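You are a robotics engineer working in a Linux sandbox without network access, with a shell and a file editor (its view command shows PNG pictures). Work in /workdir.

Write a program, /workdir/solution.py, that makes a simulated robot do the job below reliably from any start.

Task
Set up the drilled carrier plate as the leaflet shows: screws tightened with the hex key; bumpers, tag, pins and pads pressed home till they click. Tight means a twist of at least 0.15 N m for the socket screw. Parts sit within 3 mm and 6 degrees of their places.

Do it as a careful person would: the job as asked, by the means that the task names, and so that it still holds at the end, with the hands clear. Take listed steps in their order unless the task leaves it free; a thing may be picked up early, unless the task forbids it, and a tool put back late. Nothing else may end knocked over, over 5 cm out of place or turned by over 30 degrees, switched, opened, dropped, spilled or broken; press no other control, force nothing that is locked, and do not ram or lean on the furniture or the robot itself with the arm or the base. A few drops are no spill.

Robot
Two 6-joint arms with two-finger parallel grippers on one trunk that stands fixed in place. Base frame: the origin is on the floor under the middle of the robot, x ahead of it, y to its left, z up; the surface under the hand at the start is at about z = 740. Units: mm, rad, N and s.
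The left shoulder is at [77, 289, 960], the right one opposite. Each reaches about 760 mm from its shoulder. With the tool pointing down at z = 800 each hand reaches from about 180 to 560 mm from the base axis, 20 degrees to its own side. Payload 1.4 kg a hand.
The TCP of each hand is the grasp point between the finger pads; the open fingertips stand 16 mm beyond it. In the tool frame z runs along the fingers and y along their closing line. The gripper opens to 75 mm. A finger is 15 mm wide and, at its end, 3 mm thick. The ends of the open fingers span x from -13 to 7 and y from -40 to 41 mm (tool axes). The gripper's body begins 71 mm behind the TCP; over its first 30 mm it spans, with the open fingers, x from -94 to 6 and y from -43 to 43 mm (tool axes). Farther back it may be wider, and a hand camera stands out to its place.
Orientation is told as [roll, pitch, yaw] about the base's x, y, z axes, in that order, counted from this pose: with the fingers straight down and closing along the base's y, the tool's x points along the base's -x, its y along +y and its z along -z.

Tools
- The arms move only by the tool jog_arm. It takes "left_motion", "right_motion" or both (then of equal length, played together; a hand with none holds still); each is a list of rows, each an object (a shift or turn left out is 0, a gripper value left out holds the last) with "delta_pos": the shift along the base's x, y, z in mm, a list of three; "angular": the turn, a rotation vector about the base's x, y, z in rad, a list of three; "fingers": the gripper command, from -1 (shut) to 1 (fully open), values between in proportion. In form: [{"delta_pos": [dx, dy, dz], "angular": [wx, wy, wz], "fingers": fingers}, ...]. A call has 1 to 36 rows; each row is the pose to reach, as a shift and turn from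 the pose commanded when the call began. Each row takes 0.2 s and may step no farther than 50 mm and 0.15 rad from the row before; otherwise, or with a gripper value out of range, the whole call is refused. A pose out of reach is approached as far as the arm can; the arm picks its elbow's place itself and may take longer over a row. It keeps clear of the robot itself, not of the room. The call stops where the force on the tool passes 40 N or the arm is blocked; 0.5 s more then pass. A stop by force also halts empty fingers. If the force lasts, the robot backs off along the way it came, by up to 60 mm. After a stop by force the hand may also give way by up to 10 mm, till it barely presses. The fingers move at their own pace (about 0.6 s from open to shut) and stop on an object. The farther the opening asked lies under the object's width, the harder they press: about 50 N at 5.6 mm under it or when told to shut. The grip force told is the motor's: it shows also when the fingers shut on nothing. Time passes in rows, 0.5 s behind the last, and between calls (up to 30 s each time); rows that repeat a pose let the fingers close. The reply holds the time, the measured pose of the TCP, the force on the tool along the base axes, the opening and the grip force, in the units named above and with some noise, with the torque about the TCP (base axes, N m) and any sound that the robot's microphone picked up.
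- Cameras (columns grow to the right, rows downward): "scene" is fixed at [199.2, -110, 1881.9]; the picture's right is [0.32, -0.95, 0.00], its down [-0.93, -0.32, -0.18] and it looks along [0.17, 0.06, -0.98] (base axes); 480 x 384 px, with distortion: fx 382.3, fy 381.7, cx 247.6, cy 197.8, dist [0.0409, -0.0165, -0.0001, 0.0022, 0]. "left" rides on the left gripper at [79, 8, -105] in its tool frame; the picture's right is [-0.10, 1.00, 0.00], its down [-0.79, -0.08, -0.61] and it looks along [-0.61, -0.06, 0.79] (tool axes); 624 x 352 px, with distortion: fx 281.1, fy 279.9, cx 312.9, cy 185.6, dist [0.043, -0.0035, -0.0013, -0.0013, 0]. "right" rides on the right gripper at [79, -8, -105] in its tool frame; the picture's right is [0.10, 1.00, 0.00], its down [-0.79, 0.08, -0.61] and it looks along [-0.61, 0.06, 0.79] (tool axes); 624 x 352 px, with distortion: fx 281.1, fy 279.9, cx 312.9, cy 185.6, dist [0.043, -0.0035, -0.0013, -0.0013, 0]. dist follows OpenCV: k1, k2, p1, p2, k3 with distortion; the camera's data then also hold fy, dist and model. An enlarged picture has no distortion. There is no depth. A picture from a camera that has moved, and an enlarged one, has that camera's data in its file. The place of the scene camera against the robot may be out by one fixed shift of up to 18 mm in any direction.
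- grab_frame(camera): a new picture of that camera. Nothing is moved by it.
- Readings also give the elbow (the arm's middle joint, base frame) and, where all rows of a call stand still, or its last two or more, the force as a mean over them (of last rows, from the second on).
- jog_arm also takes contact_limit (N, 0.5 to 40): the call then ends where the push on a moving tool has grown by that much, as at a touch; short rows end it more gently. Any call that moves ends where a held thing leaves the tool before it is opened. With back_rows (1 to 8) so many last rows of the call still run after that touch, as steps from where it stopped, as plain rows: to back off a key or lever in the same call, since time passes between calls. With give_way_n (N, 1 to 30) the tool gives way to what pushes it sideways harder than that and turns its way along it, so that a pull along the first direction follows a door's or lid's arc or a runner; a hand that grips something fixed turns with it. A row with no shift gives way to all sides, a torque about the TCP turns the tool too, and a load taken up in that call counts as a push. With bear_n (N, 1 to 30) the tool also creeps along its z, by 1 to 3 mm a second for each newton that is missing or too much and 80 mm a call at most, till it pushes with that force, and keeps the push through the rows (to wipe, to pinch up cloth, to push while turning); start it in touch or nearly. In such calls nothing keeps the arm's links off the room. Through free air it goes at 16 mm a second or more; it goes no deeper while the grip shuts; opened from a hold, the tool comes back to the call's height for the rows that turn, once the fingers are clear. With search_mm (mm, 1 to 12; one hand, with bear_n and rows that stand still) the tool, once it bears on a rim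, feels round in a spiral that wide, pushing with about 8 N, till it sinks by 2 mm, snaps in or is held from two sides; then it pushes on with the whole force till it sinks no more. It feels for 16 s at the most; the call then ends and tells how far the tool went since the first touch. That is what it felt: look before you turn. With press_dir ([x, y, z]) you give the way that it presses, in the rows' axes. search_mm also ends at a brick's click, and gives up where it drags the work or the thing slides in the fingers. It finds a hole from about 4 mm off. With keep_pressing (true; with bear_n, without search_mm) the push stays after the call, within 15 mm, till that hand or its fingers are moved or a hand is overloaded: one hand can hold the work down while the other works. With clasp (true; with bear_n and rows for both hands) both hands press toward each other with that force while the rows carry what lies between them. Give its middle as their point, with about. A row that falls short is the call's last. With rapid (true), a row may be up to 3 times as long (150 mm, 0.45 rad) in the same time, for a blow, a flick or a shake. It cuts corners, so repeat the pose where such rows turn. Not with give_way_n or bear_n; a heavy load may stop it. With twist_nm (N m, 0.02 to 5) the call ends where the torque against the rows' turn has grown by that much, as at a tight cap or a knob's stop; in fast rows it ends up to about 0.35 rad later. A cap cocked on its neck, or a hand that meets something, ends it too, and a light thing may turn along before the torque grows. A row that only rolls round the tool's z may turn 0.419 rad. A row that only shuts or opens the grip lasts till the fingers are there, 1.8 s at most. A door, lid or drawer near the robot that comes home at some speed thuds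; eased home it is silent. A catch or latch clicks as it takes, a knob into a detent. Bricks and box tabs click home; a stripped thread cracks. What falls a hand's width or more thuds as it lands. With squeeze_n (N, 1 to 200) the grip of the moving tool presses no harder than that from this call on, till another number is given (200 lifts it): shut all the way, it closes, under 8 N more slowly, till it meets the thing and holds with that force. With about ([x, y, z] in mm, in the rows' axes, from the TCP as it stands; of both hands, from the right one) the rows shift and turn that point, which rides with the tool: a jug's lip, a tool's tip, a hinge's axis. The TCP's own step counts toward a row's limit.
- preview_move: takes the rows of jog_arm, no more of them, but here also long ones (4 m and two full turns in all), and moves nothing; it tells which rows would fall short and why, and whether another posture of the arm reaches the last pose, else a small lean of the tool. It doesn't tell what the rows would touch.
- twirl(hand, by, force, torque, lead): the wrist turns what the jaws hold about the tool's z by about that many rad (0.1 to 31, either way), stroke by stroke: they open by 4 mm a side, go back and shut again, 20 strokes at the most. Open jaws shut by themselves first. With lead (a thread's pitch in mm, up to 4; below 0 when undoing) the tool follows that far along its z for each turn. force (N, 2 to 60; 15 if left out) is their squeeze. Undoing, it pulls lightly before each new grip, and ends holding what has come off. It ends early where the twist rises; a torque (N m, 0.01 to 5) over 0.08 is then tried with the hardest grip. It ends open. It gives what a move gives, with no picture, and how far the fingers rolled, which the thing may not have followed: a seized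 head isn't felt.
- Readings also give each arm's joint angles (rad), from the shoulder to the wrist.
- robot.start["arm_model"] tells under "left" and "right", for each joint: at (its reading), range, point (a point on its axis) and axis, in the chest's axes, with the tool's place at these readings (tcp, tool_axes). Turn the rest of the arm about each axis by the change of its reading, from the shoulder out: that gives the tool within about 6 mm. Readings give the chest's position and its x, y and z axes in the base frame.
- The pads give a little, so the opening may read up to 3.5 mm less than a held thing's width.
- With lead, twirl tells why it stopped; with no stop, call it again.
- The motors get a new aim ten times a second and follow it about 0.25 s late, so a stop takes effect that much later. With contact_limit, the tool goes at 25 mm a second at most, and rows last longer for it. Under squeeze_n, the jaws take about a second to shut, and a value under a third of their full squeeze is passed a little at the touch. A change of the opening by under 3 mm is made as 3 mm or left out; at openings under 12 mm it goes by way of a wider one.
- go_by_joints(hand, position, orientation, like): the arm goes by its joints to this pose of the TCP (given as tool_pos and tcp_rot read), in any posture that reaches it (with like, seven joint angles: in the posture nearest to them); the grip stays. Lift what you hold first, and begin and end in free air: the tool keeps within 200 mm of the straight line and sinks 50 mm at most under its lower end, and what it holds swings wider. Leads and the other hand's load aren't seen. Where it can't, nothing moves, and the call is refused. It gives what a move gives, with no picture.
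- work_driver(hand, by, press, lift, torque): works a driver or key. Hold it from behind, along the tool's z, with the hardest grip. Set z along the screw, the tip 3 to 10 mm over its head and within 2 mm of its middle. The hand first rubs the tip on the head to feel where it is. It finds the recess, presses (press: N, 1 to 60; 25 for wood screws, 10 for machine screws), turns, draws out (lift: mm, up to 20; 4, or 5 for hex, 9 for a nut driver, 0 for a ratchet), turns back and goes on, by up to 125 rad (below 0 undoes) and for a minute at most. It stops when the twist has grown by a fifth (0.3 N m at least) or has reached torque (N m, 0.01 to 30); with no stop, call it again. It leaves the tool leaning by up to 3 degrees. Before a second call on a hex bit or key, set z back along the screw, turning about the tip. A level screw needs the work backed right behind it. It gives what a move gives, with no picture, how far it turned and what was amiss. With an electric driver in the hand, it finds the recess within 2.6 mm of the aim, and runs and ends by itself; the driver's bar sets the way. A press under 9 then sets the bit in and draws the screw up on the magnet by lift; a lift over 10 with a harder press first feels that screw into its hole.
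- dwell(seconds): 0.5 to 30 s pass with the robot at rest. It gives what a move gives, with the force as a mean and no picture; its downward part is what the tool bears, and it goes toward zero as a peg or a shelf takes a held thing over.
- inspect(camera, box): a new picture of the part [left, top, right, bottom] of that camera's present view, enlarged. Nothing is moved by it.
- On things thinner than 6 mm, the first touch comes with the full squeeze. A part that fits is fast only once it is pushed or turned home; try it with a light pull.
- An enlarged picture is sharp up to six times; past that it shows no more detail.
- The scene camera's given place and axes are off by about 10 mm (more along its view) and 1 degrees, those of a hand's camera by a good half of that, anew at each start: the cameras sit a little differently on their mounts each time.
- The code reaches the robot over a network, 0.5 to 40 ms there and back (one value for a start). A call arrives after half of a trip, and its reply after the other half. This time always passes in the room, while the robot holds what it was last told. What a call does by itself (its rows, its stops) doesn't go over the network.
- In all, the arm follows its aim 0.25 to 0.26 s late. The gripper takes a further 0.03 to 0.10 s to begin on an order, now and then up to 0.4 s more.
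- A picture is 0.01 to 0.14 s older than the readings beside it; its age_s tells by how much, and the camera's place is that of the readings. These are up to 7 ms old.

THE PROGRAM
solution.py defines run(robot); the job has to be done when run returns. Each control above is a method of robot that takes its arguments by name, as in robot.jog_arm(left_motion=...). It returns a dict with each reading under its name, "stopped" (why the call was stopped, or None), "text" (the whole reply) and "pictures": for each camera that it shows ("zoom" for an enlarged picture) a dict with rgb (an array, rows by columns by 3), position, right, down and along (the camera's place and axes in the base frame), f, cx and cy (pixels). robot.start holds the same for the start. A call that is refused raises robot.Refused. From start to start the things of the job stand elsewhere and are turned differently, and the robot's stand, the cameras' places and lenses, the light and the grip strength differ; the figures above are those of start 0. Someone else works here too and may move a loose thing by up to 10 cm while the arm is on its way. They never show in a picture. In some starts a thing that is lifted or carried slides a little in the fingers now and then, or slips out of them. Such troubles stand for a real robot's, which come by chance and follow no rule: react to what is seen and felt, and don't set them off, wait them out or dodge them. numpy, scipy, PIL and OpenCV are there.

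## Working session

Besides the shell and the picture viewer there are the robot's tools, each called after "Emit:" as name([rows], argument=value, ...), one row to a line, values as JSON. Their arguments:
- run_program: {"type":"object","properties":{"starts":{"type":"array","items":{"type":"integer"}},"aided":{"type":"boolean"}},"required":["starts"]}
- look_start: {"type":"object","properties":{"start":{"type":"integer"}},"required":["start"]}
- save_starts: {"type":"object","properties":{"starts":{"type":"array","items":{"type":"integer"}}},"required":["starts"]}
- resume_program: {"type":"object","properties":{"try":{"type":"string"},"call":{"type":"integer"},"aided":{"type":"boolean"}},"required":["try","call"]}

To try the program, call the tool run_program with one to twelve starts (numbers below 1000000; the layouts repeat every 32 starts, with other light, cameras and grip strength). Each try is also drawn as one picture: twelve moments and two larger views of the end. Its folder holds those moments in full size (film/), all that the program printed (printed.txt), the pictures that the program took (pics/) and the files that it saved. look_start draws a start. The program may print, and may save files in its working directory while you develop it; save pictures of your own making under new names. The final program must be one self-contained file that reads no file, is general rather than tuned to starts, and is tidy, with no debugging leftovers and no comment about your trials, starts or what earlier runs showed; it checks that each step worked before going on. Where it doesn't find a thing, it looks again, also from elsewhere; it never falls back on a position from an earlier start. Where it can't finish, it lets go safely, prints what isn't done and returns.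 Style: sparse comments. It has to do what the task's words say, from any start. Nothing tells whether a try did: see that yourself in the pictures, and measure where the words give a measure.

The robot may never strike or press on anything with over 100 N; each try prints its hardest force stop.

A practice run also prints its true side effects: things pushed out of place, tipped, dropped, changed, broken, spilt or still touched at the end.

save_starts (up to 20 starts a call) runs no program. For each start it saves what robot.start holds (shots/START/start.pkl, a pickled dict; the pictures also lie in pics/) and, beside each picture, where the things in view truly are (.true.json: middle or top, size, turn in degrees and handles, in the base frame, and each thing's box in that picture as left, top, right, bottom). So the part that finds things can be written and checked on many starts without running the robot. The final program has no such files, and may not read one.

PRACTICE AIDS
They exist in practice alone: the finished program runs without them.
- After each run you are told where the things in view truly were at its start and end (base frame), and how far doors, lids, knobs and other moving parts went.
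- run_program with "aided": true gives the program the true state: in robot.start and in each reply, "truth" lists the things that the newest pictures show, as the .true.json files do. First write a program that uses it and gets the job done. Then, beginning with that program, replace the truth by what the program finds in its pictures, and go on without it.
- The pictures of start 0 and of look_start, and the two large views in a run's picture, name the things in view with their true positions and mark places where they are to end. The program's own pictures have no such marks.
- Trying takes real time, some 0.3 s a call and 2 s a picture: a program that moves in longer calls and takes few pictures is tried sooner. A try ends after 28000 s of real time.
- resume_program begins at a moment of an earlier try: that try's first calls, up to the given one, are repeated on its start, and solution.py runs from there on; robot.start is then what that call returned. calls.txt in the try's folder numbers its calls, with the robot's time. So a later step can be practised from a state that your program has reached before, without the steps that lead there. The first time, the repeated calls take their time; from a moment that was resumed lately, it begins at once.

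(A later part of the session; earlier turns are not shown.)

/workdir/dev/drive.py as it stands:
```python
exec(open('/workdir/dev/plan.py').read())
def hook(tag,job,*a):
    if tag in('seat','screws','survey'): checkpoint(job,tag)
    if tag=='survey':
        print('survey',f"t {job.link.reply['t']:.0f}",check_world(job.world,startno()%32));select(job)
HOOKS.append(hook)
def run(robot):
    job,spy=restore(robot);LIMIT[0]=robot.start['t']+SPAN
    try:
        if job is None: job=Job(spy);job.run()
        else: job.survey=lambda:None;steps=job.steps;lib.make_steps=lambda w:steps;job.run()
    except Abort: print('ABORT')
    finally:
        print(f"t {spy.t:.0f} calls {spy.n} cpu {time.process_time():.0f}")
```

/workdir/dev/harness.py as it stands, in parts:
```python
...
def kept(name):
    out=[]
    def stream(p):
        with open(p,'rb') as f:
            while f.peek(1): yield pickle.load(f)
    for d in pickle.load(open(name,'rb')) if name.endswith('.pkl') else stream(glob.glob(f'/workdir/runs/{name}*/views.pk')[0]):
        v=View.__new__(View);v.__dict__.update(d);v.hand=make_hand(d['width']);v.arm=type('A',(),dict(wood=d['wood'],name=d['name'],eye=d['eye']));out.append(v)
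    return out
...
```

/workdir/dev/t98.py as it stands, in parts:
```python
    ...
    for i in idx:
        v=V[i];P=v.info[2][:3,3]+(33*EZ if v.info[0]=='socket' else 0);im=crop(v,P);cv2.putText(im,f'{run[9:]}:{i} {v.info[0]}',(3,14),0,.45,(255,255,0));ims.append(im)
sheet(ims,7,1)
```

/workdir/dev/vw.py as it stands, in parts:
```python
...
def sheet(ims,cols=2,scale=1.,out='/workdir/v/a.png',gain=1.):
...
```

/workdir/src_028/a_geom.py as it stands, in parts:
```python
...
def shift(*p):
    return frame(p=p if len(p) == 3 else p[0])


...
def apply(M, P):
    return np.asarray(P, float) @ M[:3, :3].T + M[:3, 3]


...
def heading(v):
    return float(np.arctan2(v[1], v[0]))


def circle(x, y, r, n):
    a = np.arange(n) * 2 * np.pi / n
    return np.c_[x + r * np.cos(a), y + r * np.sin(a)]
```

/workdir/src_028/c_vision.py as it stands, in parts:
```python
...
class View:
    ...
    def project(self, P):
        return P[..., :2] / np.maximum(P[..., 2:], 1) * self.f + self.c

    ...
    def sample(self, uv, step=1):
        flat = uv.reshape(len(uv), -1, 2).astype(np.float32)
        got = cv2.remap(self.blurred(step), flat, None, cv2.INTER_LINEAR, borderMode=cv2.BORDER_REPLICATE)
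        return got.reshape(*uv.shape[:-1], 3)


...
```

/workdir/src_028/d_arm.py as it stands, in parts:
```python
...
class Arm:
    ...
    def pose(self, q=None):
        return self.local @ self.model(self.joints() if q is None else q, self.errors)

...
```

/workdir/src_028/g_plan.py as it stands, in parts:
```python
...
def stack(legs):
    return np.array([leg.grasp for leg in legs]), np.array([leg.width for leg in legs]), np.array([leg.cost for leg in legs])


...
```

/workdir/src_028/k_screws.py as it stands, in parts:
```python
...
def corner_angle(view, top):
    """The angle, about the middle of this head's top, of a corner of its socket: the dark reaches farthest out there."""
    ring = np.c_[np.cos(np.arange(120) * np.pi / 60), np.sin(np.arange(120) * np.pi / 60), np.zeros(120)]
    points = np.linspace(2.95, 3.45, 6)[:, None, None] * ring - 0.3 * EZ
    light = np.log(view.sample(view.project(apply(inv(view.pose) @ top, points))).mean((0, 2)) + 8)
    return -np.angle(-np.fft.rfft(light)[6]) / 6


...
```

View /workdir/v/a.png

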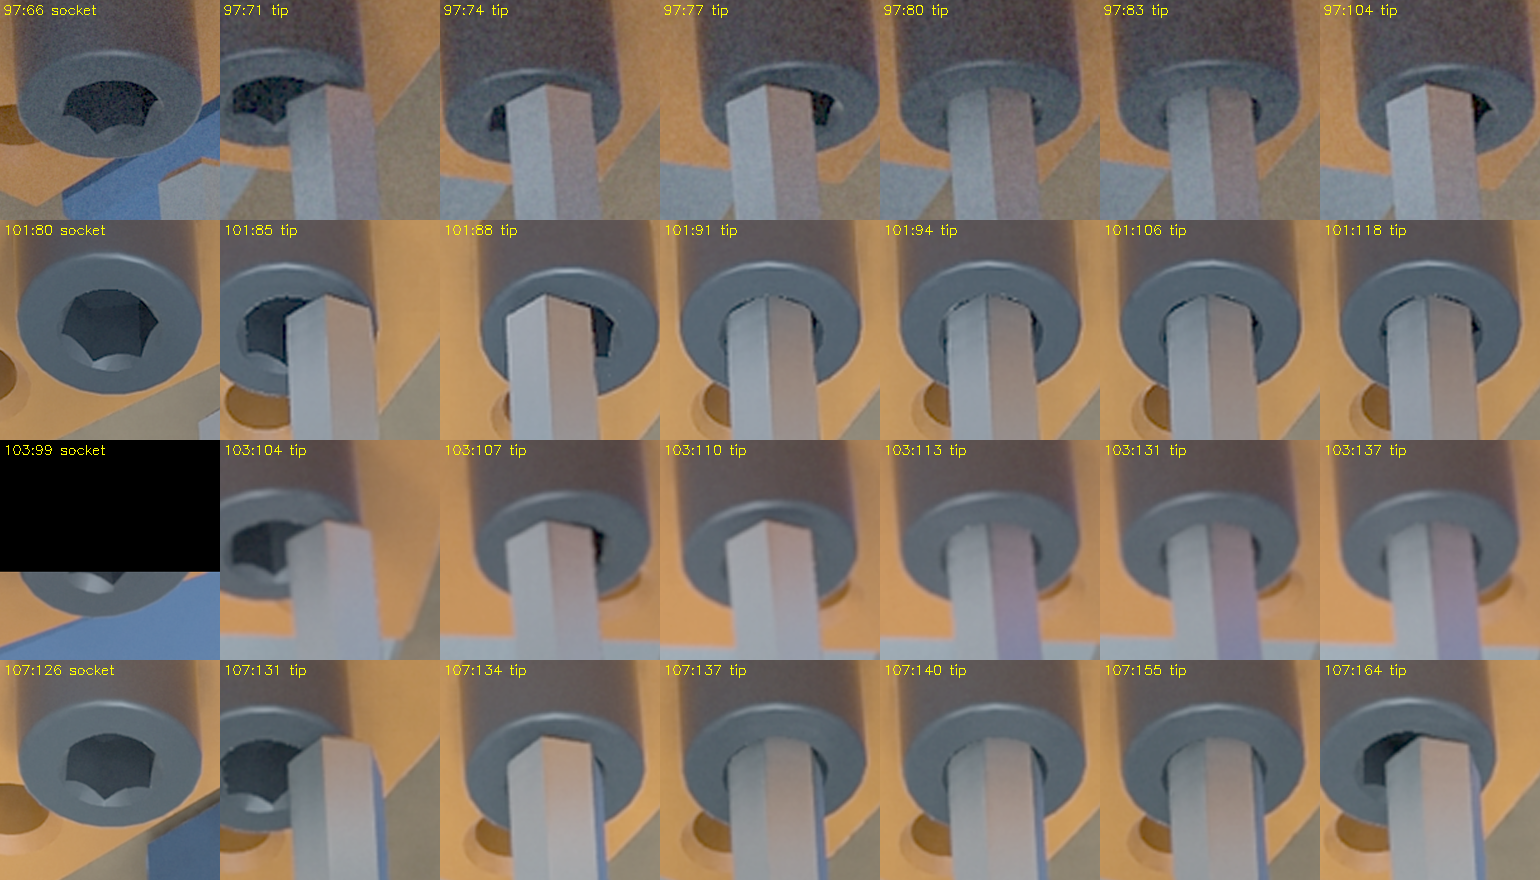

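```bash
cd /workdir/dev; export OMP_NUM_THREADS=1 OPENBLAS_NUM_THREADS=1; cat > t99.py <<'E'
from harness import *
ims=[]
for run,idx in eval(sys.argv[1]):
    V=kept(run)
    for i in idx:
        v=V[i]
        if v.info[0]=='socket': top=v.info[2]@shift(0,0,33);ref=top
        else:
            top=fit(SCREW.shape,ref@shift(0,0,-33),[(v,v.pose)],[1.5,1.5,.3,1e-3,1e-3,1e-3],ref,lambda w:[(KEY.shape,v.info[2],.5)],colour='black').pose@shift(0,0,33)
        g=np.linspace(8,-8,220);P=apply(top,np.stack([*np.meshgrid(g,g,indexing='ij'),np.zeros((220,220))],-1))
        im=np.ascontiguousarray((255*(v.sample(v.project(apply(inv(v.pose),P)))/255.)**.5).astype('u1'))
        txt=''
        if v.info[0]!='socket':
            K=inv(top)@v.info[2];a=heading(K[:3,0]);txt=f' key {np.degrees(a)%60:.0f}'
            pts=np.array([K[:2,3]*0+3.46*np.array([np.cos(a+k*np.pi/3),np.sin(a+k*np.pi/3)]) for k in range(6)])
        else: a=corner_angle(v,top);txt=f' {np.degrees(a)%60:.0f}';pts=np.array([3.46*np.array([np.cos(a+k*np.pi/3),np.sin(a+k*np.pi/3)]) for k in range(6)])
        for p in pts: cv2.circle(im,(int((8-p[1]*1.25)/16*220),int((8-p[0]*1.25)/16*220)),2,(255,0,255),-1)
        cv2.putText(im,f'{run[9:]}:{i}'+txt,(3,14),0,.45,(255,255,0));ims.append(im)
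sheet(ims,7,1)
E
python t99.py "[('028_start97',(66,71,77,86,98,104,109)),('028_start101',(80,85,88,103,109,123,125)),('028_start107',(126,131,146,152,158,164,169))]"
```

```text
(no output)
```

View /workdir/v/a.png

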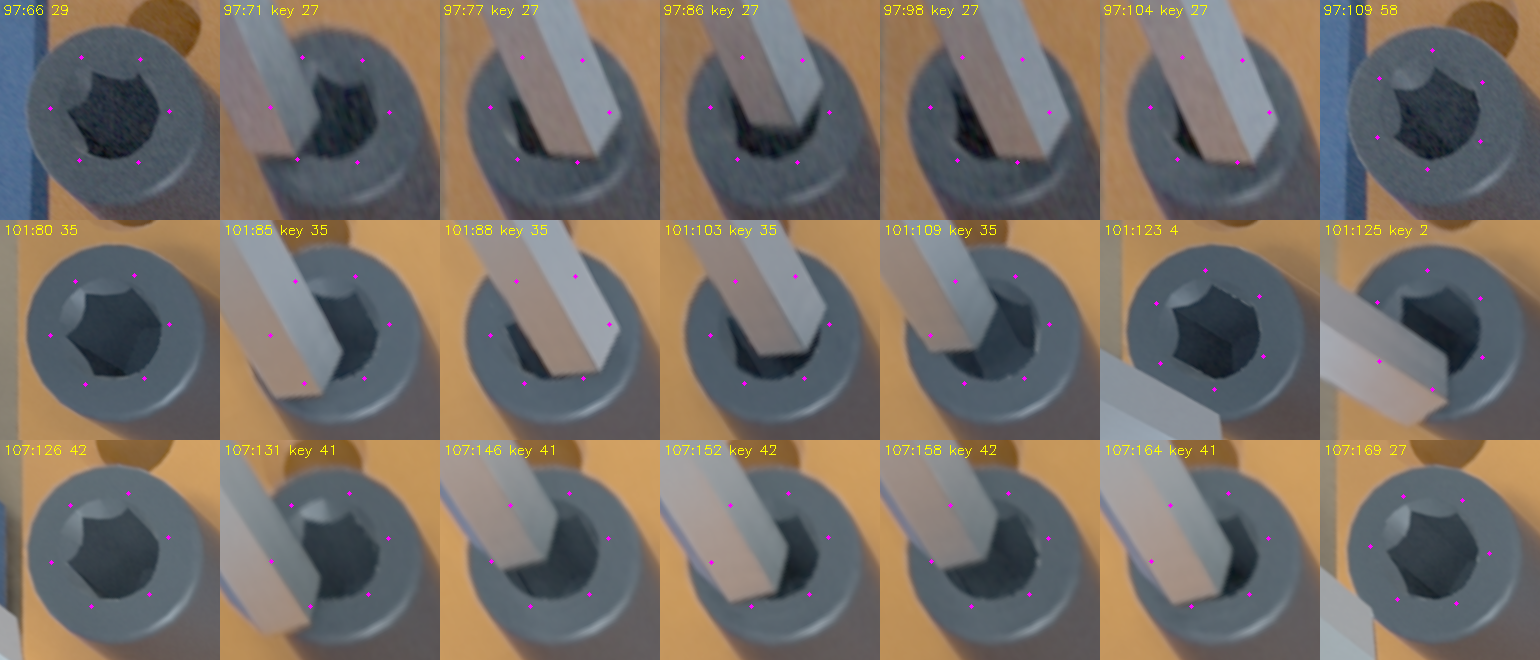

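```bash
cd /workdir/dev; cat > ev.sh <<'E'
#!/bin/bash
# usage: ev.sh RUN_start [width] : events
grep -n "^=====\|^trouble\|^search\|^drag\|^again\|^gaps" /workdir/runs/$1*/log.txt | sed 's/np.float64//g; s/array//g; s/  */ /g; s/\[ /[/g; s/ \]/]/g; s/(\(0\.[0-9][0-9]\)[0-9]*)/\1/g; s/, False//g; s/, True/^/g; s/\.[0-9][0-9],/,/g' | tr -d "'" | cut -c1-${2:-170}
E
chmod +x ev.sh; for s in 106 111; do echo "## $s"; ./ev.sh 028_start$s | head -24; done
```

```text
## 106
92:===== right end guide [(right, 50, 0)] lean 0.0 0.72 t 157.7
150:===== left end guide [(right, 50, 0), (left, 50, 0)] lean 0.0 2.73 t 190.8
237:===== right screw [(left, 7.8, 7), (right^, 13, 51)] lean 15.0 6.27 t 250.7
320:===== rough screw [(left, 33, 2)] lean 0 101.33 t 307.9
367:search [492.99 -92.15 750.] [] [(pad, ([516, 41.3 , 746.72]), 0.89), (pad, ([441, -159, 746.73]), 0.88), (pad, ([441, -100, 746.75]), 0.89), (bumper, ([522, -22, 749.
368:===== left screw [(right, 7.8, 8), (left^, 13, 65)] lean 0.0 6.87 t 356.7
408:trouble stopped in row 6 (right hand): the held thing left the tool; the commanded pose is now the measured one
419:search [460.99 -73.67 750.] [screw] [(pad, ([516, 41.3 , 746.72]), 0.89), (pad, ([441, -159, 746.73]), 0.88), (pad, ([441, -100, 746.75]), 0.89), (bumper, ([522, -22,
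463:trouble no screw can be brought to its place
465:trouble no screw can be brought to its place
467:trouble no screw can be brought to its place
469:trouble no screw can be brought to its place
615:gaps [6.5 5.86 5.14 4.5 3.8 3.06 2.35 1.64 1.08 0.37 0.09]
621:trouble a straight move leaves the reach of the arm
720:===== the key block hex key [] lean 11.69 0.07 t 733.5
760:===== tag tag [(left, 28, 0)] lean 0.0 0.98 t 757.6
830:===== corner 4 bumper [(right, 28, 0)] lean 0.0 0.08 t 790.2
924:===== corner 2 bumper [(right, 28, 15)] lean 15.0 0.73 t 840.0
1152:===== corner 1 bumper [(right, 28, 0), (left, 28, 0)] lean 0.0 2.1 t 957.5
1157:trouble the bumper is not where it was
1167:search [289.7 -420.76 750.] [] [(pad, ([223, -283, 746.74]), 0.74), (bumper, ([311, -472.2 , 749.02]), 0.76)]
1168:===== corner 1 bumper [(right, 28, 0), (left, 28, 0)] lean 0.0 2.1 t 977.0
1253:===== corner 3 bumper [(left, 28, 30)] lean 30.0 1.42 t 1035.9
1270:===== corner 3 bumper [] lean 30.91 0.87 t 1046.3
## 111
88:===== left end guide [(right, 50, 15), (left, 50, 15)] lean 15.0 3.54 t 151.9
195:===== right end guide [(right, 42, 30), (right, 50, 15)] lean 15.0 5.22 t 219.2
277:===== right screw [(left, 7.8, 10), (right^, 13, 42)] lean 15.0 6.99 t 275.0
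360:===== left screw [(left, 7.8, 22), (right^, 13, 42)] lean 50.0 12.54 t 338.5
384:trouble the screw is not where it was
394:search [347.9 338.82 750.] [] [(black post, ([367, 253, 775.96]), 0.66), (thin pin, ([442, 390, 791.41]), 0.62), (screw, ([356, 334.4 , 745.81]), 0.76)]
395:trouble no screw can be brought to its place
398:trouble no screw can be brought to its place
400:trouble no screw can be brought to its place
402:trouble no screw can be brought to its place
559:gaps [6.5 6. 5.45 4.96 4.43 3.85 3.3 2.69 2.1 1.44 0.86 0.28]
662:===== the key block hex key [] lean 38.49 1.77 t 633.6
855:trouble the hex key does not find the hole in its block
864:===== the key block hex key [] lean 38.24 1.73 t 756.1
1058:trouble the hex key does not find the hole in its block
1067:===== the key block hex key [] lean 38.68 1.8 t 884.8
1269:trouble the hex key does not find the hole in its block
1278:===== the key block hex key [] lean 38.47 1.77 t 1012.3
1479:trouble the hex key does not find the hole in its block
1488:===== the key block hex key [] lean 38.33 1.74 t 1136.9
1682:trouble the hex key does not find the hole in its block
1700:===== tag tag [(left, 28, 38)] lean 38.0 4.62 t 1276.7
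1801:===== corner 4 bumper [(right, 28, 0)] lean 0.0 0.08 t 1331.5
1823:===== corner 4 bumper [] lean 0.65 0.0 t 1350.7
```

```bash
cd /workdir/dev; for s in 97 103; do echo "## $s"; ./ev.sh 028_start$s | awk '/===== tag/{n=1} n' | head -44; done
```

```text
## 97
1324:===== tag tag [(left, 28, 45)] lean 45.0 5.42 t 1253.8
1329:trouble the tag is not where it was
1339:search [467.91 426.68 750.] [gold post] [(thick pin, ([428, 364, 751.98]), 0.77), (tag, ([446, 488.3 , 754.03]), 0.99)]
1382:===== tag tag [(left, 8, 0), (right^, 28, 51)] lean 15.0 7.88 t 1372.0
1510:===== corner 4 bumper [(right, 28, 0)] lean 0.0 0.08 t 1448.1
1567:===== corner 2 bumper [(right, 28, 15)] lean 15.0 1.02 t 1479.7
1702:again right 15.0
1738:===== corner 3 bumper [(right, 28, 30)] lean 30.0 1.37 t 1563.1
1812:===== corner 1 bumper [(right, 28, 45)] lean 45.0 4.64 t 1606.1
1928:===== rough thin pin [(left, 20, 0)] lean 0 100.13 t 1651.8
1965:search [360.17 0.01 750.] [hex key, thin pin, gold post] [(pad, ([365, -144, 746.69]), 0.95)]
2011:trouble no thin pin can be brought to its place
2013:trouble no thin pin can be brought to its place
2015:trouble no thin pin can be brought to its place
2017:trouble no thin pin can be brought to its place
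2019:trouble no thin pin can be brought to its place
2022:===== thick thick pin [(left, 24, 15), (right^, 16, 58)] lean 15.0 4.95 t 1836.4
2239:===== D gold post [(left, 20, 38)] lean 38.0 2.96 t 1952.6
2349:trouble no gold post can be brought to its place
2394:trouble no gold post can be brought to its place
## 103
1757:===== tag tag [(left, 28, 0)] lean 0.0 0.98 t 1470.3
1766:trouble the tag is not where it was
1777:search [386.25 252.21 750.] [] [(pad, ([330, 138, 746.7]), 0.91), (gold post, ([350. , 313, 765.99]), 0.66), (tag, ([386.2 , 256, 750.15]), (1.0085567925334467))]
1778:===== tag tag [(left, 28, 27)] lean 15.0 1.74 t 1492.5
1840:===== corner 4 bumper [(right, 28, 0)] lean 0.0 0.11 t 1526.6
1897:===== corner 3 bumper [(left, 28, 0)] lean 0.0 0.32 t 1560.1
1919:===== corner 3 bumper [] lean 0.97 0.0 t 1580.9
1990:===== corner 2 bumper [(right, 28, 45)] lean 45.0 4.59 t 1613.6
2111:drag bumper right [-50.91 50.91 0.] 59.75 [0.67 -1.37 -0.27]
2113:dragged [-47.14 43.79 -0.04]
2122:search [708.83 -157.05 750.] [] [(pad, ([657, -97, 746.75]), 0.74), (pad, ([619, -233, 746.77]), 0.76), (bumper, ([709, -154, 748.95]), 0.88)]
2123:===== corner 1 bumper [(right, 28, 45), (left, 28, 15)] lean 15.0 5.52 t 1692.0
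2234:===== thin thin pin [(left, 20, 0)] lean 0.0 0.19 t 1765.0
2239:trouble the thin pin is not where it was
2249:search [483.1 392.01 770.] [] [(gold post, ([350. , 313, 765.99]), 0.66), (thick pin, ([488, 541, 751.97]), 0.74), (black post, ([606, 298, 750.]), 0.94), (thin pin,
2286:===== thin thin pin [(left, 20, 0)] lean 0.0 0.19 t 1868.2
2291:trouble the thin pin is not where it was
2301:search [418.01 416.48 770.] [thin pin] [(gold post, ([350. , 313, 765.99]), 0.66), (gold post, ([345, 533, 766.]), 0.55), (thick pin, ([488, 541, 751.97]), 0.74)]
2404:trouble no thin pin can be brought to its place
2455:trouble no thin pin can be brought to its place
```

```bash
cd /workdir; ls; wc -l src/*; cat solution.py; ls dev | head -100; cat dev/plan.py
```

```text
dev
pics
runs
shots
solution.py
src
src_027
src_028
start0
v
    99 src/a_geom.py
   317 src/b_shapes.py
   187 src/c_vision.py
   334 src/d_arm.py
    73 src/e_plate.py
   264 src/f_world.py
   420 src/g_plan.py
   193 src/h_moves.py
   217 src/i_hands.py
   159 src/j_fit.py
   263 src/k_screws.py
   221 src/l_job.py
  2747 total
import sys
sys.path.insert(0,'/workdir/dev')
from harness import *
exec(open('/workdir/dev/drive.py').read())
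__pycache__
att.py
base.py
cal0.py
ck
colours.pkl
drive.py
drive_ins.py
e1.py
e2.py
e3.py
e4.py
e5.py
ed.py
ev.sh
ex1.pkl
ex2_0.pkl
ex2_3.pkl
ex2_30.pkl
ex3_0.pkl
ex3_1.pkl
ex3_2.pkl
ex3_30.pkl
ex4_0.pkl
ex4_19.pkl
ex4_6.pkl
ex4r_0.pkl
ex4r_19.pkl
ex4r_6.pkl
ex5.py
fing.py
flex.pkl
hand.pkl
harness.py
ins0.pkl
ins0b.pkl
ins8b.pkl
key0.pkl
key1.pkl
keysum.py
ky.py
lands0.pkl
lands8.pkl
let.py
lg.sh
lib.py
log.sh
mock.py
pairs0.pkl
pfit.py
plan.py
plates.pkl
plot.py
seq.py
show.py
stair.npy
sv
t1.pkl
t1.py
t10.py
t11.pkl
t11.py
t12.py
t13.py
t14.py
t15.py
t2.py
t20.py
t21.py
t22.py
t23.py
t24.py
t25.py
t26.py
t27.py
t28.py
t3.py
t30.py
t31.py
t4.py
t40.py
t41.py
t42.py
t5.py
t50.py
t51.py
t52.py
t53.py
t54.py
t55.py
t56.py
t6.py
t60.py
t61.py
t62.py
t63.py
t64.py
t7.py
t70.py
t71.py
SPAN=2300
def select(job): pass
```

```bash
cd /workdir; cat src/k_screws.py
```

```text
# ---------------------------------------------------------------- the screws

PITCH, SCREW_TRAVEL, SOCKET_DEPTH, TIGHT = 1.25, 6.5, 4.0, 0.3


def widest_turn(arm, room, pivot, grasp, cloud):
    """The first and last angle of the longest clockwise turn about the pivot's z that the arm can make with this grasp."""
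    tools = pivot @ spins(72) @ grasp
    good = (arm.slack(tools) > 0.12) & (arm.slack(shift(0, 0, 20) @ tools) > 0.04)
    good[good] = room.lack(tools[good], cloud) <= 0
    runs = [np.argmin(np.r_[np.roll(good[::-1], i + 1), False]) for i in range(72)]
    first = int(np.argmax(runs))
    return first * np.pi / 36, (first - runs[first] + 1) * np.pi / 36


def head_grasp(lean):
    """A grasp of a screw's head that keeps the fingers above its underside."""
    R = ry(-lean) @ DOWN
    return frame(R, (-6.25 * max(0, 1 - lean / 0.7), 0, 27.3) - R @ (6, 0, 16))


def turning(arm, pivot, grasp, first, last, sink=0.0):
    """Joint angles that turn the hand about the pivot's z, sinking by so much."""
    return [arm.solve(pivot @ frame(rz(first + s * (last - first)), (0, 0, -s * sink)) @ grasp)
            for s in np.linspace(0, 1, int(abs(last - first) / 0.1) + 2)[1:]]


def key_grasp(lean):
    """A grasp of the key's handle by its ends; a leaning hand holds it deeper, which keeps the tip in view."""
    R = ry(-lean) @ DOWN
    return frame(R, (KEY_LENGTH - 11 - 21 * lean ** 2) * EZ - R @ (-1.5, 0, 7.5))


def key_tool(arm, seat, turn, place):
    return seat.pose @ frame(rz(turn), place) @ inv(arm.grip)


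def lookout(arm, seat, turn):
    """The tool pose with the key short of its seat and beside it, from where the camera sees both."""
    return max((key_tool(arm, seat, turn, rz(turn) @ (-short, aside, seat.entry + 13)) for short, aside in ((14, 11), (14, -11), (0, 11), (0, -11))),
               key=lambda M: min(arm.slack(M), 0.08))


def corner_angle(view, top):
    """The angle, about the middle of this head's top, of a corner of its socket: the dark reaches farthest out there."""
    ring = np.c_[np.cos(np.arange(120) * np.pi / 60), np.sin(np.arange(120) * np.pi / 60), np.zeros(120)]
    points = np.linspace(2.95, 3.45, 6)[:, None, None] * ring - 0.3 * EZ
    light = np.log(view.sample(view.project(apply(inv(view.pose) @ top, points))).mean((0, 2)) + 8)
    return -np.angle(-np.fft.rfft(light)[6]) / 6


def socket(screw_seat):
    x, y, z = screw_seat.local[:3, 3]
    return Seat(screw_seat.world, f'the {screw_seat.name} screw', KEY, x, y, z + SCREW.height - SOCKET_DEPTH, SOCKET_DEPTH, under=screw_seat)


class Screwer(Fitter):
    def screw_height(self, arm, seat, doubt):
        """Look how high the screw stands over the place where its thread takes."""
        screw = seat.thing
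        views = [arm.look() for _ in range(int(doubt > 1))] + [arm.look(around(seat.under.thing, seat.under.pose, 3 + doubt))]
        self.align(arm, seat, views, doubt)
        found = fit(screw.shape, screw.pose, [(views[-1], views[-1].pose)], [0.2, 0.2, doubt, 0.004, 0.004, 1e-3], screw.pose @ shift(0, 0, 29),
                    self.world.blockers(screw), colour='black')
        note('view', views[-1], 'screw', 'screw', found.pose)
        note('screw', found.score, found.count, apply(inv(seat.pose) @ found.pose, (0, 0, 29)) - (0, 0, 29))
        if found.score < 0.3:
            raise Trouble(f'the {seat.name} screw is not seen in its hole')
        return apply(inv(seat.pose), found.pose[:3, 3])[2]

    def stroke(self, arm, screw, grasp, first, span):
        """Pinch the head lightly, turn it, let go and turn back."""
        pivot, sink = screw.pose, span * PITCH / (2 * np.pi)
        arm.line(pivot @ frame(rz(first)) @ grasp, step=8)
        arm.settle(pivot @ frame(rz(first)) @ grasp, 1.4, (0, 0, 14), 2)
        note('at head', apply(inv(pivot) @ arm.pose() @ inv(grasp), (0, 0, 30)) - (0, 0, 30))
        arm.fingers(0, 6)
        note('pinched', arm.width(), self.link.reply[arm.name + '_finger_force'])
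        with contextlib.suppress(Stopped):
            arm.follow(turning(arm, pivot, grasp, first, first - span, sink), learn=0, press=1.0, turn=0.14)
        note('turned', apply(inv(pivot) @ arm.pose() @ inv(grasp), (0, 0, 30)) - (0, 0, 30), arm.width())
        arm.follow([arm.goal], learn=0, width=27)
        reached = first - span + wrap(heading((inv(pivot) @ arm.pose() @ inv(grasp))[:3, 0]) - first + span)
        arm.follow(turning(arm, shift(0, 0, 1.5) @ pivot, grasp, reached, first), turn=0.14)

    def run_down(self, seat):
        """Spin the screw in by hand until a last quarter turn is left for the key."""
        screw, room, options = seat.thing, Room(self.world, seat.thing), []
        for arm, lean in itertools.product(self.arms, np.radians([5, 15, 25, 35, 45])):
            first, last = widest_turn(arm, room, seat.pose @ shift(0, 0, -SCREW_TRAVEL), head_grasp(lean), hand_cloud(arm, 27, stroke=14))
            options.append((min(first - last, 3.4) - 0.5 * lean, arm, head_grasp(lean), first, last))
        _, arm, grasp, first, last = max(options, key=lambda option: option[0])
        span = min(first - last, 3.4)
        first = (first + last + span) / 2
        note('run down', arm.name, np.degrees([angle(grasp[:3, 2], -EZ), first, span]))
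        if span < 0.5:
            raise Trouble(f'there is no room to turn the {seat.name} screw')
        self.travel(arm, shift(0, 0, 14) @ screw.pose @ frame(rz(first)) @ grasp, 27)
        self.screw_height(arm, seat, 2.5)
        arm.line(shift(0, 0, 3) @ screw.pose @ frame(rz(first)) @ grasp, step=8)
        start = self.screw_height(arm, seat, 1.0)
        bias = start if abs(start) < 0.9 else 0
        gaps, patience = [SCREW_TRAVEL + start - bias], int(9 / span) + 2
        while gaps[-1] > 0.35 and (len(gaps) < patience or gaps[-patience] - gaps[-1] > 0.3):
            self.stroke(arm, screw, grasp, first, min(span, 2 * np.pi * (gaps[-1] - 0.2) / PITCH))
            gaps.append(SCREW_TRAVEL + self.screw_height(arm, seat, 1.0) - bias)
            screw.pose = seat.pose @ shift(0, 0, gaps[-1] - SCREW_TRAVEL)
        self.rise(arm)
        note('gaps', np.array(gaps))
        if gaps[-1] > 1.3:
            raise Trouble(f'the {seat.name} screw does not run in')
        seat.local = inv(seat.root) @ screw.pose

    def take_key(self, key, seats):
        """Draw the key from its block, in the grasp that leaves most room to turn it on the screws."""
        room, options = Room(self.world, key), []
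        for arm, lean, flip in itertools.product(self.arms, np.radians([10, 18, 26, 33, 39, 45, 49, 53]), spins(2)):
            grasp = key_grasp(lean)
            take = key.pose @ flip @ grasp
            cost = pose_costs(arm, room, take[None, None], np.array([72]), 3)[0, 0] + reach_cost(arm, shift(0, 0, 12) @ take)
            if np.isfinite(cost):
                spans = [np.subtract(*widest_turn(arm, room, socket(seat).pose, grasp, hand_cloud(arm, 72))) for seat in seats]
                options.append((min(*spans, 1.8) + 3 * min(*spans, 1.3) - 0.2 * cost - lean - 4.5 * max(0, lean - 0.7), Leg(arm, grasp, 72, cost, take)))
        if not options:
            raise Trouble('the hex key is out of reach')
        leg = max(options, key=lambda option: option[0])[1]
        note('key', leg.arm.name, np.degrees(angle(leg.take[:3, 2], -EZ)))
        self.pick(key, leg)
        key.home = False
        self.rise(leg.arm)
        return leg.arm

    def socket_angle(self, arm, seat):
        screw = seat.under
        view = arm.look(apply(screw.pose, box(-9, 9, -9, 9, 25, 33)))
        found = fit(SCREW.shape, screw.pose, [(view, view.pose)], [0.4, 0.4, 0.4, 1e-3, 1e-3, 1e-3], screw.pose @ shift(0, 0, 29),
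                    self.world.blockers(screw.thing, arm.held), colour='black')
        note('view', view, 'socket', 'screw', found.pose)
        note('socket', found.score, np.degrees(corner_angle(view, found.pose @ shift(0, 0, SCREW.height))) % 60)
        return corner_angle(view, found.pose @ shift(0, 0, SCREW.height))

    def land_key(self, arm, seat, turn, aim, wiggle):
        """Set the tip down, always coming from the same side so that the joints' play tells alike, and wiggle it under a light push."""
        up, down = aim + (seat.entry + 4.5) * EZ, aim + (seat.entry - 1.5) * EZ
        aside = 4 * np.cross(EZ, unit(apply(inv(seat.pose), arm.base)))
        lifted = self.offset(arm, seat) * (1, 1, 0) + up * EZ
        arm.follow([arm.solve(key_tool(arm, seat, turn, place)) for place in (lifted, up + aside, up)], learn=0, step=5, rest=2)
        note('hover', self.offset(arm, seat), aim)
        arm.line(key_tool(arm, seat, turn, down), learn=0, step=3)
        note('touch', self.offset(arm, seat))
        path = [arm.solve(key_tool(arm, seat, turn + step * wiggle, down)) for step in (0, 0.5, 1, -0.5, -1, 0)]
        arm.follow([q for i, q in enumerate(path) if i % 5 == 0 or joint_slack(q) > 0.02], learn=0, press=3, turn=0.08, step=6, rest=2)
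        note('wiggled', self.offset(arm, seat))

    def peck(self, arm, seat, turn, rim, spread, wiggle):
        """Get the key's tip into its hole. It first lands on the rim: where it rests on top, a picture tells exactly where it is."""
        def sight_line():
            return unit(self.offset(arm, seat) - (inv(seat.pose) @ arm.pose() @ arm.eye)[:3, 3])

        goals = [rim * EY, 0 * EY, 0 * EY] + [spread * (1 + 0.6 * (i // 6)) * rz(2.1 * i + i // 3) @ EX for i in range(12)]
        goals, lead = [rz(heading(sight_line())) @ goal for goal in goals], np.zeros(3)
        for attempt in range(12):
            self.land_key(arm, seat, turn, goals[0] + lead, wiggle)
            place = self.offset(arm, seat)
            if place[2] < seat.entry - (2.2 if attempt else 3.5) and norm(place[:2]) < 4:
                return True
            lead = lead - 0.8 * np.clip(place - goals[0], -3, 3) * (1, 1, 0)
            self.sight(arm, seat, 1.0)
            slide = sight_line() * np.clip(seat.entry - self.offset(arm, seat)[2], -4, 4) / sight_line()[2]
            arm.grip = shift((inv(arm.pose()) @ seat.pose)[:3, :3] @ slide) @ arm.grip
            note('peck', attempt, goals[0], self.offset(arm, seat), 'slide', slide)
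            if not attempt or norm((self.offset(arm, seat) - goals[0])[:2]) < 0.6 * spread:
                goals = goals[1:]
        return False

    def twist_on(self, arm):
        return self.link.reply[arm.name + '_torque'][2]

    def move_key(self, arm, seat, turn, place, press):
        """Turn the key about its shaft to this angle, with its tip going to this place."""
        start = inv(seat.pose) @ arm.pose(arm.goal) @ arm.grip
        start[:3, 3] = self.offset(arm, seat)
        path = [arm.solve(seat.pose @ between(start, frame(rz(turn), place), s) @ inv(arm.grip)) for s in (1 / 3, 2 / 3, 1)]
        arm.follow(path, learn=0, press=press, turn=0.1, rest=2)
        note('turn', np.degrees(turn), self.offset(arm, seat), np.array(place), np.array(self.link.reply[arm.name + '_torque']), np.array(self.link.reply[arm.name + '_wrist_force']), self.link.heard)

    def turn_key(self, arm, seat, turn, last):
        """Turn the key till the screw is tight or the arm can go no farther; returns the angle reached, and whether it is tight."""
        firm = 0
        for _ in range(40):
            place, torque = self.offset(arm, seat), self.twist_on(arm)
            firm = (firm + 1) * (torque > TIGHT - 0.03 * (firm > 0))
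            if firm > 1 or turn <= last - 0.04 * (torque > 0.18) or place[2] > seat.entry - 1.2:
                break
            step = np.clip((TIGHT + 0.08 - torque) / 1.3, 0.02, min(0.26, max(turn - last, 0.05)))
            if arm.slack(key_tool(arm, seat, turn - step, place)) < 0.02:
                break
            turn -= step
            self.move_key(arm, seat, turn, place * (0.8, 0.8, 1), 4)
        return turn, firm > 1

    def draw_key(self, arm, seat, turn):
        """Ease the key back till it is slack in the socket, and lift it out; returns the angle it is left at."""
        for count, pull in enumerate((0, 1, 2, 2, 3, 3, 4, 4, 5, 6, 7, 8, 10, 12)):
            place = self.offset(arm, seat)
            if place[2] > seat.entry + 1.5:
                break
            turn += np.clip(self.twist_on(arm) / 4, -0.03, 0.06) + 0.02 * (-1) ** count * (count > 2)
            self.move_key(arm, seat, turn, place * (0.8, 0.8, 1) + 2.5 * EZ, -pull)
        arm.line(key_tool(arm, seat, turn, (seat.entry + 14) * EZ), step=6, learn=0)
        note('out', self.offset(arm, seat))
        return turn

    def tighten(self, arm, screw_seat):
        """Set the key in the screw and turn it, setting it again as often as needed, till the twist is high enough."""
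        seat, misses = socket(screw_seat), 0
        first, last = widest_turn(arm, Room(self.world, arm.held), seat.pose, inv(arm.grip), hand_cloud(arm, 72))
        first = min(first, (first + last) / 2 + 1.3) + 0.04
        note('tighten', np.degrees([first, last]))
        watch = max(np.linspace(first, last, 13), key=lambda turn: min(arm.slack(lookout(arm, seat, turn)), 0.2))
        self.travel(arm, lookout(arm, seat, watch))
        for _ in range(10):
            self.get_bearings(arm, seat)
            turn = first - (first - self.socket_angle(arm, seat)) % (np.pi / 3)
            arm.line(key_tool(arm, seat, turn, (seat.entry + 9) * EZ))
            if abs(turn - watch) > 0.3:
                self.sight(arm, seat, 1.5)
            if self.peck(arm, seat, turn, 3.5, 0.9 + 0.3 * misses, 0.1 + 0.1 * misses):
                turn, screw_seat.tight = self.turn_key(arm, seat, turn, last)
            else:
                misses += 1
            turn = self.draw_key(arm, seat, turn)
            if screw_seat.tight:
                self.sight(arm, seat, 2.0)
                return
            if misses > 2:
                break
            arm.line(lookout(arm, seat, watch))
        raise Trouble(f'the key does not get {seat.name} tight')

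    def stand_key(self, arm, stand):
        """Lower the key into its block and let it go."""
        self.travel(arm, lookout(arm, stand, 0))
        self.get_bearings(arm, stand)
        arm.line(key_tool(arm, stand, 0, (stand.entry + 9) * EZ))
        if not self.peck(arm, stand, 0, 8, 1.6, 0.05):
            arm.line(key_tool(arm, stand, 0, (stand.entry + 14) * EZ), step=6, learn=0)
            raise Astray('the hex key does not find the hole in its block')
        place = self.offset(arm, stand) * (1, 1, 0)
        for press in (0, 1, 2):
            arm.line(key_tool(arm, stand, 0.05 * (-1) ** press * press, place), step=6, learn=0, press=press)
            note('lowered', self.offset(arm, stand))
            if self.offset(arm, stand)[2] < 5:
                break
        if self.offset(arm, stand)[2] > 15:
            raise Trouble('the hex key does not go down into its block')
        key = arm.held
        key.pose, key.home = shift(0, 0, -self.offset(arm, stand)[2]) @ arm.pose() @ arm.grip, True
        self.let_go(arm)
        self.rise(arm, 30)
        self.examine(arm, key, 4.0)
```

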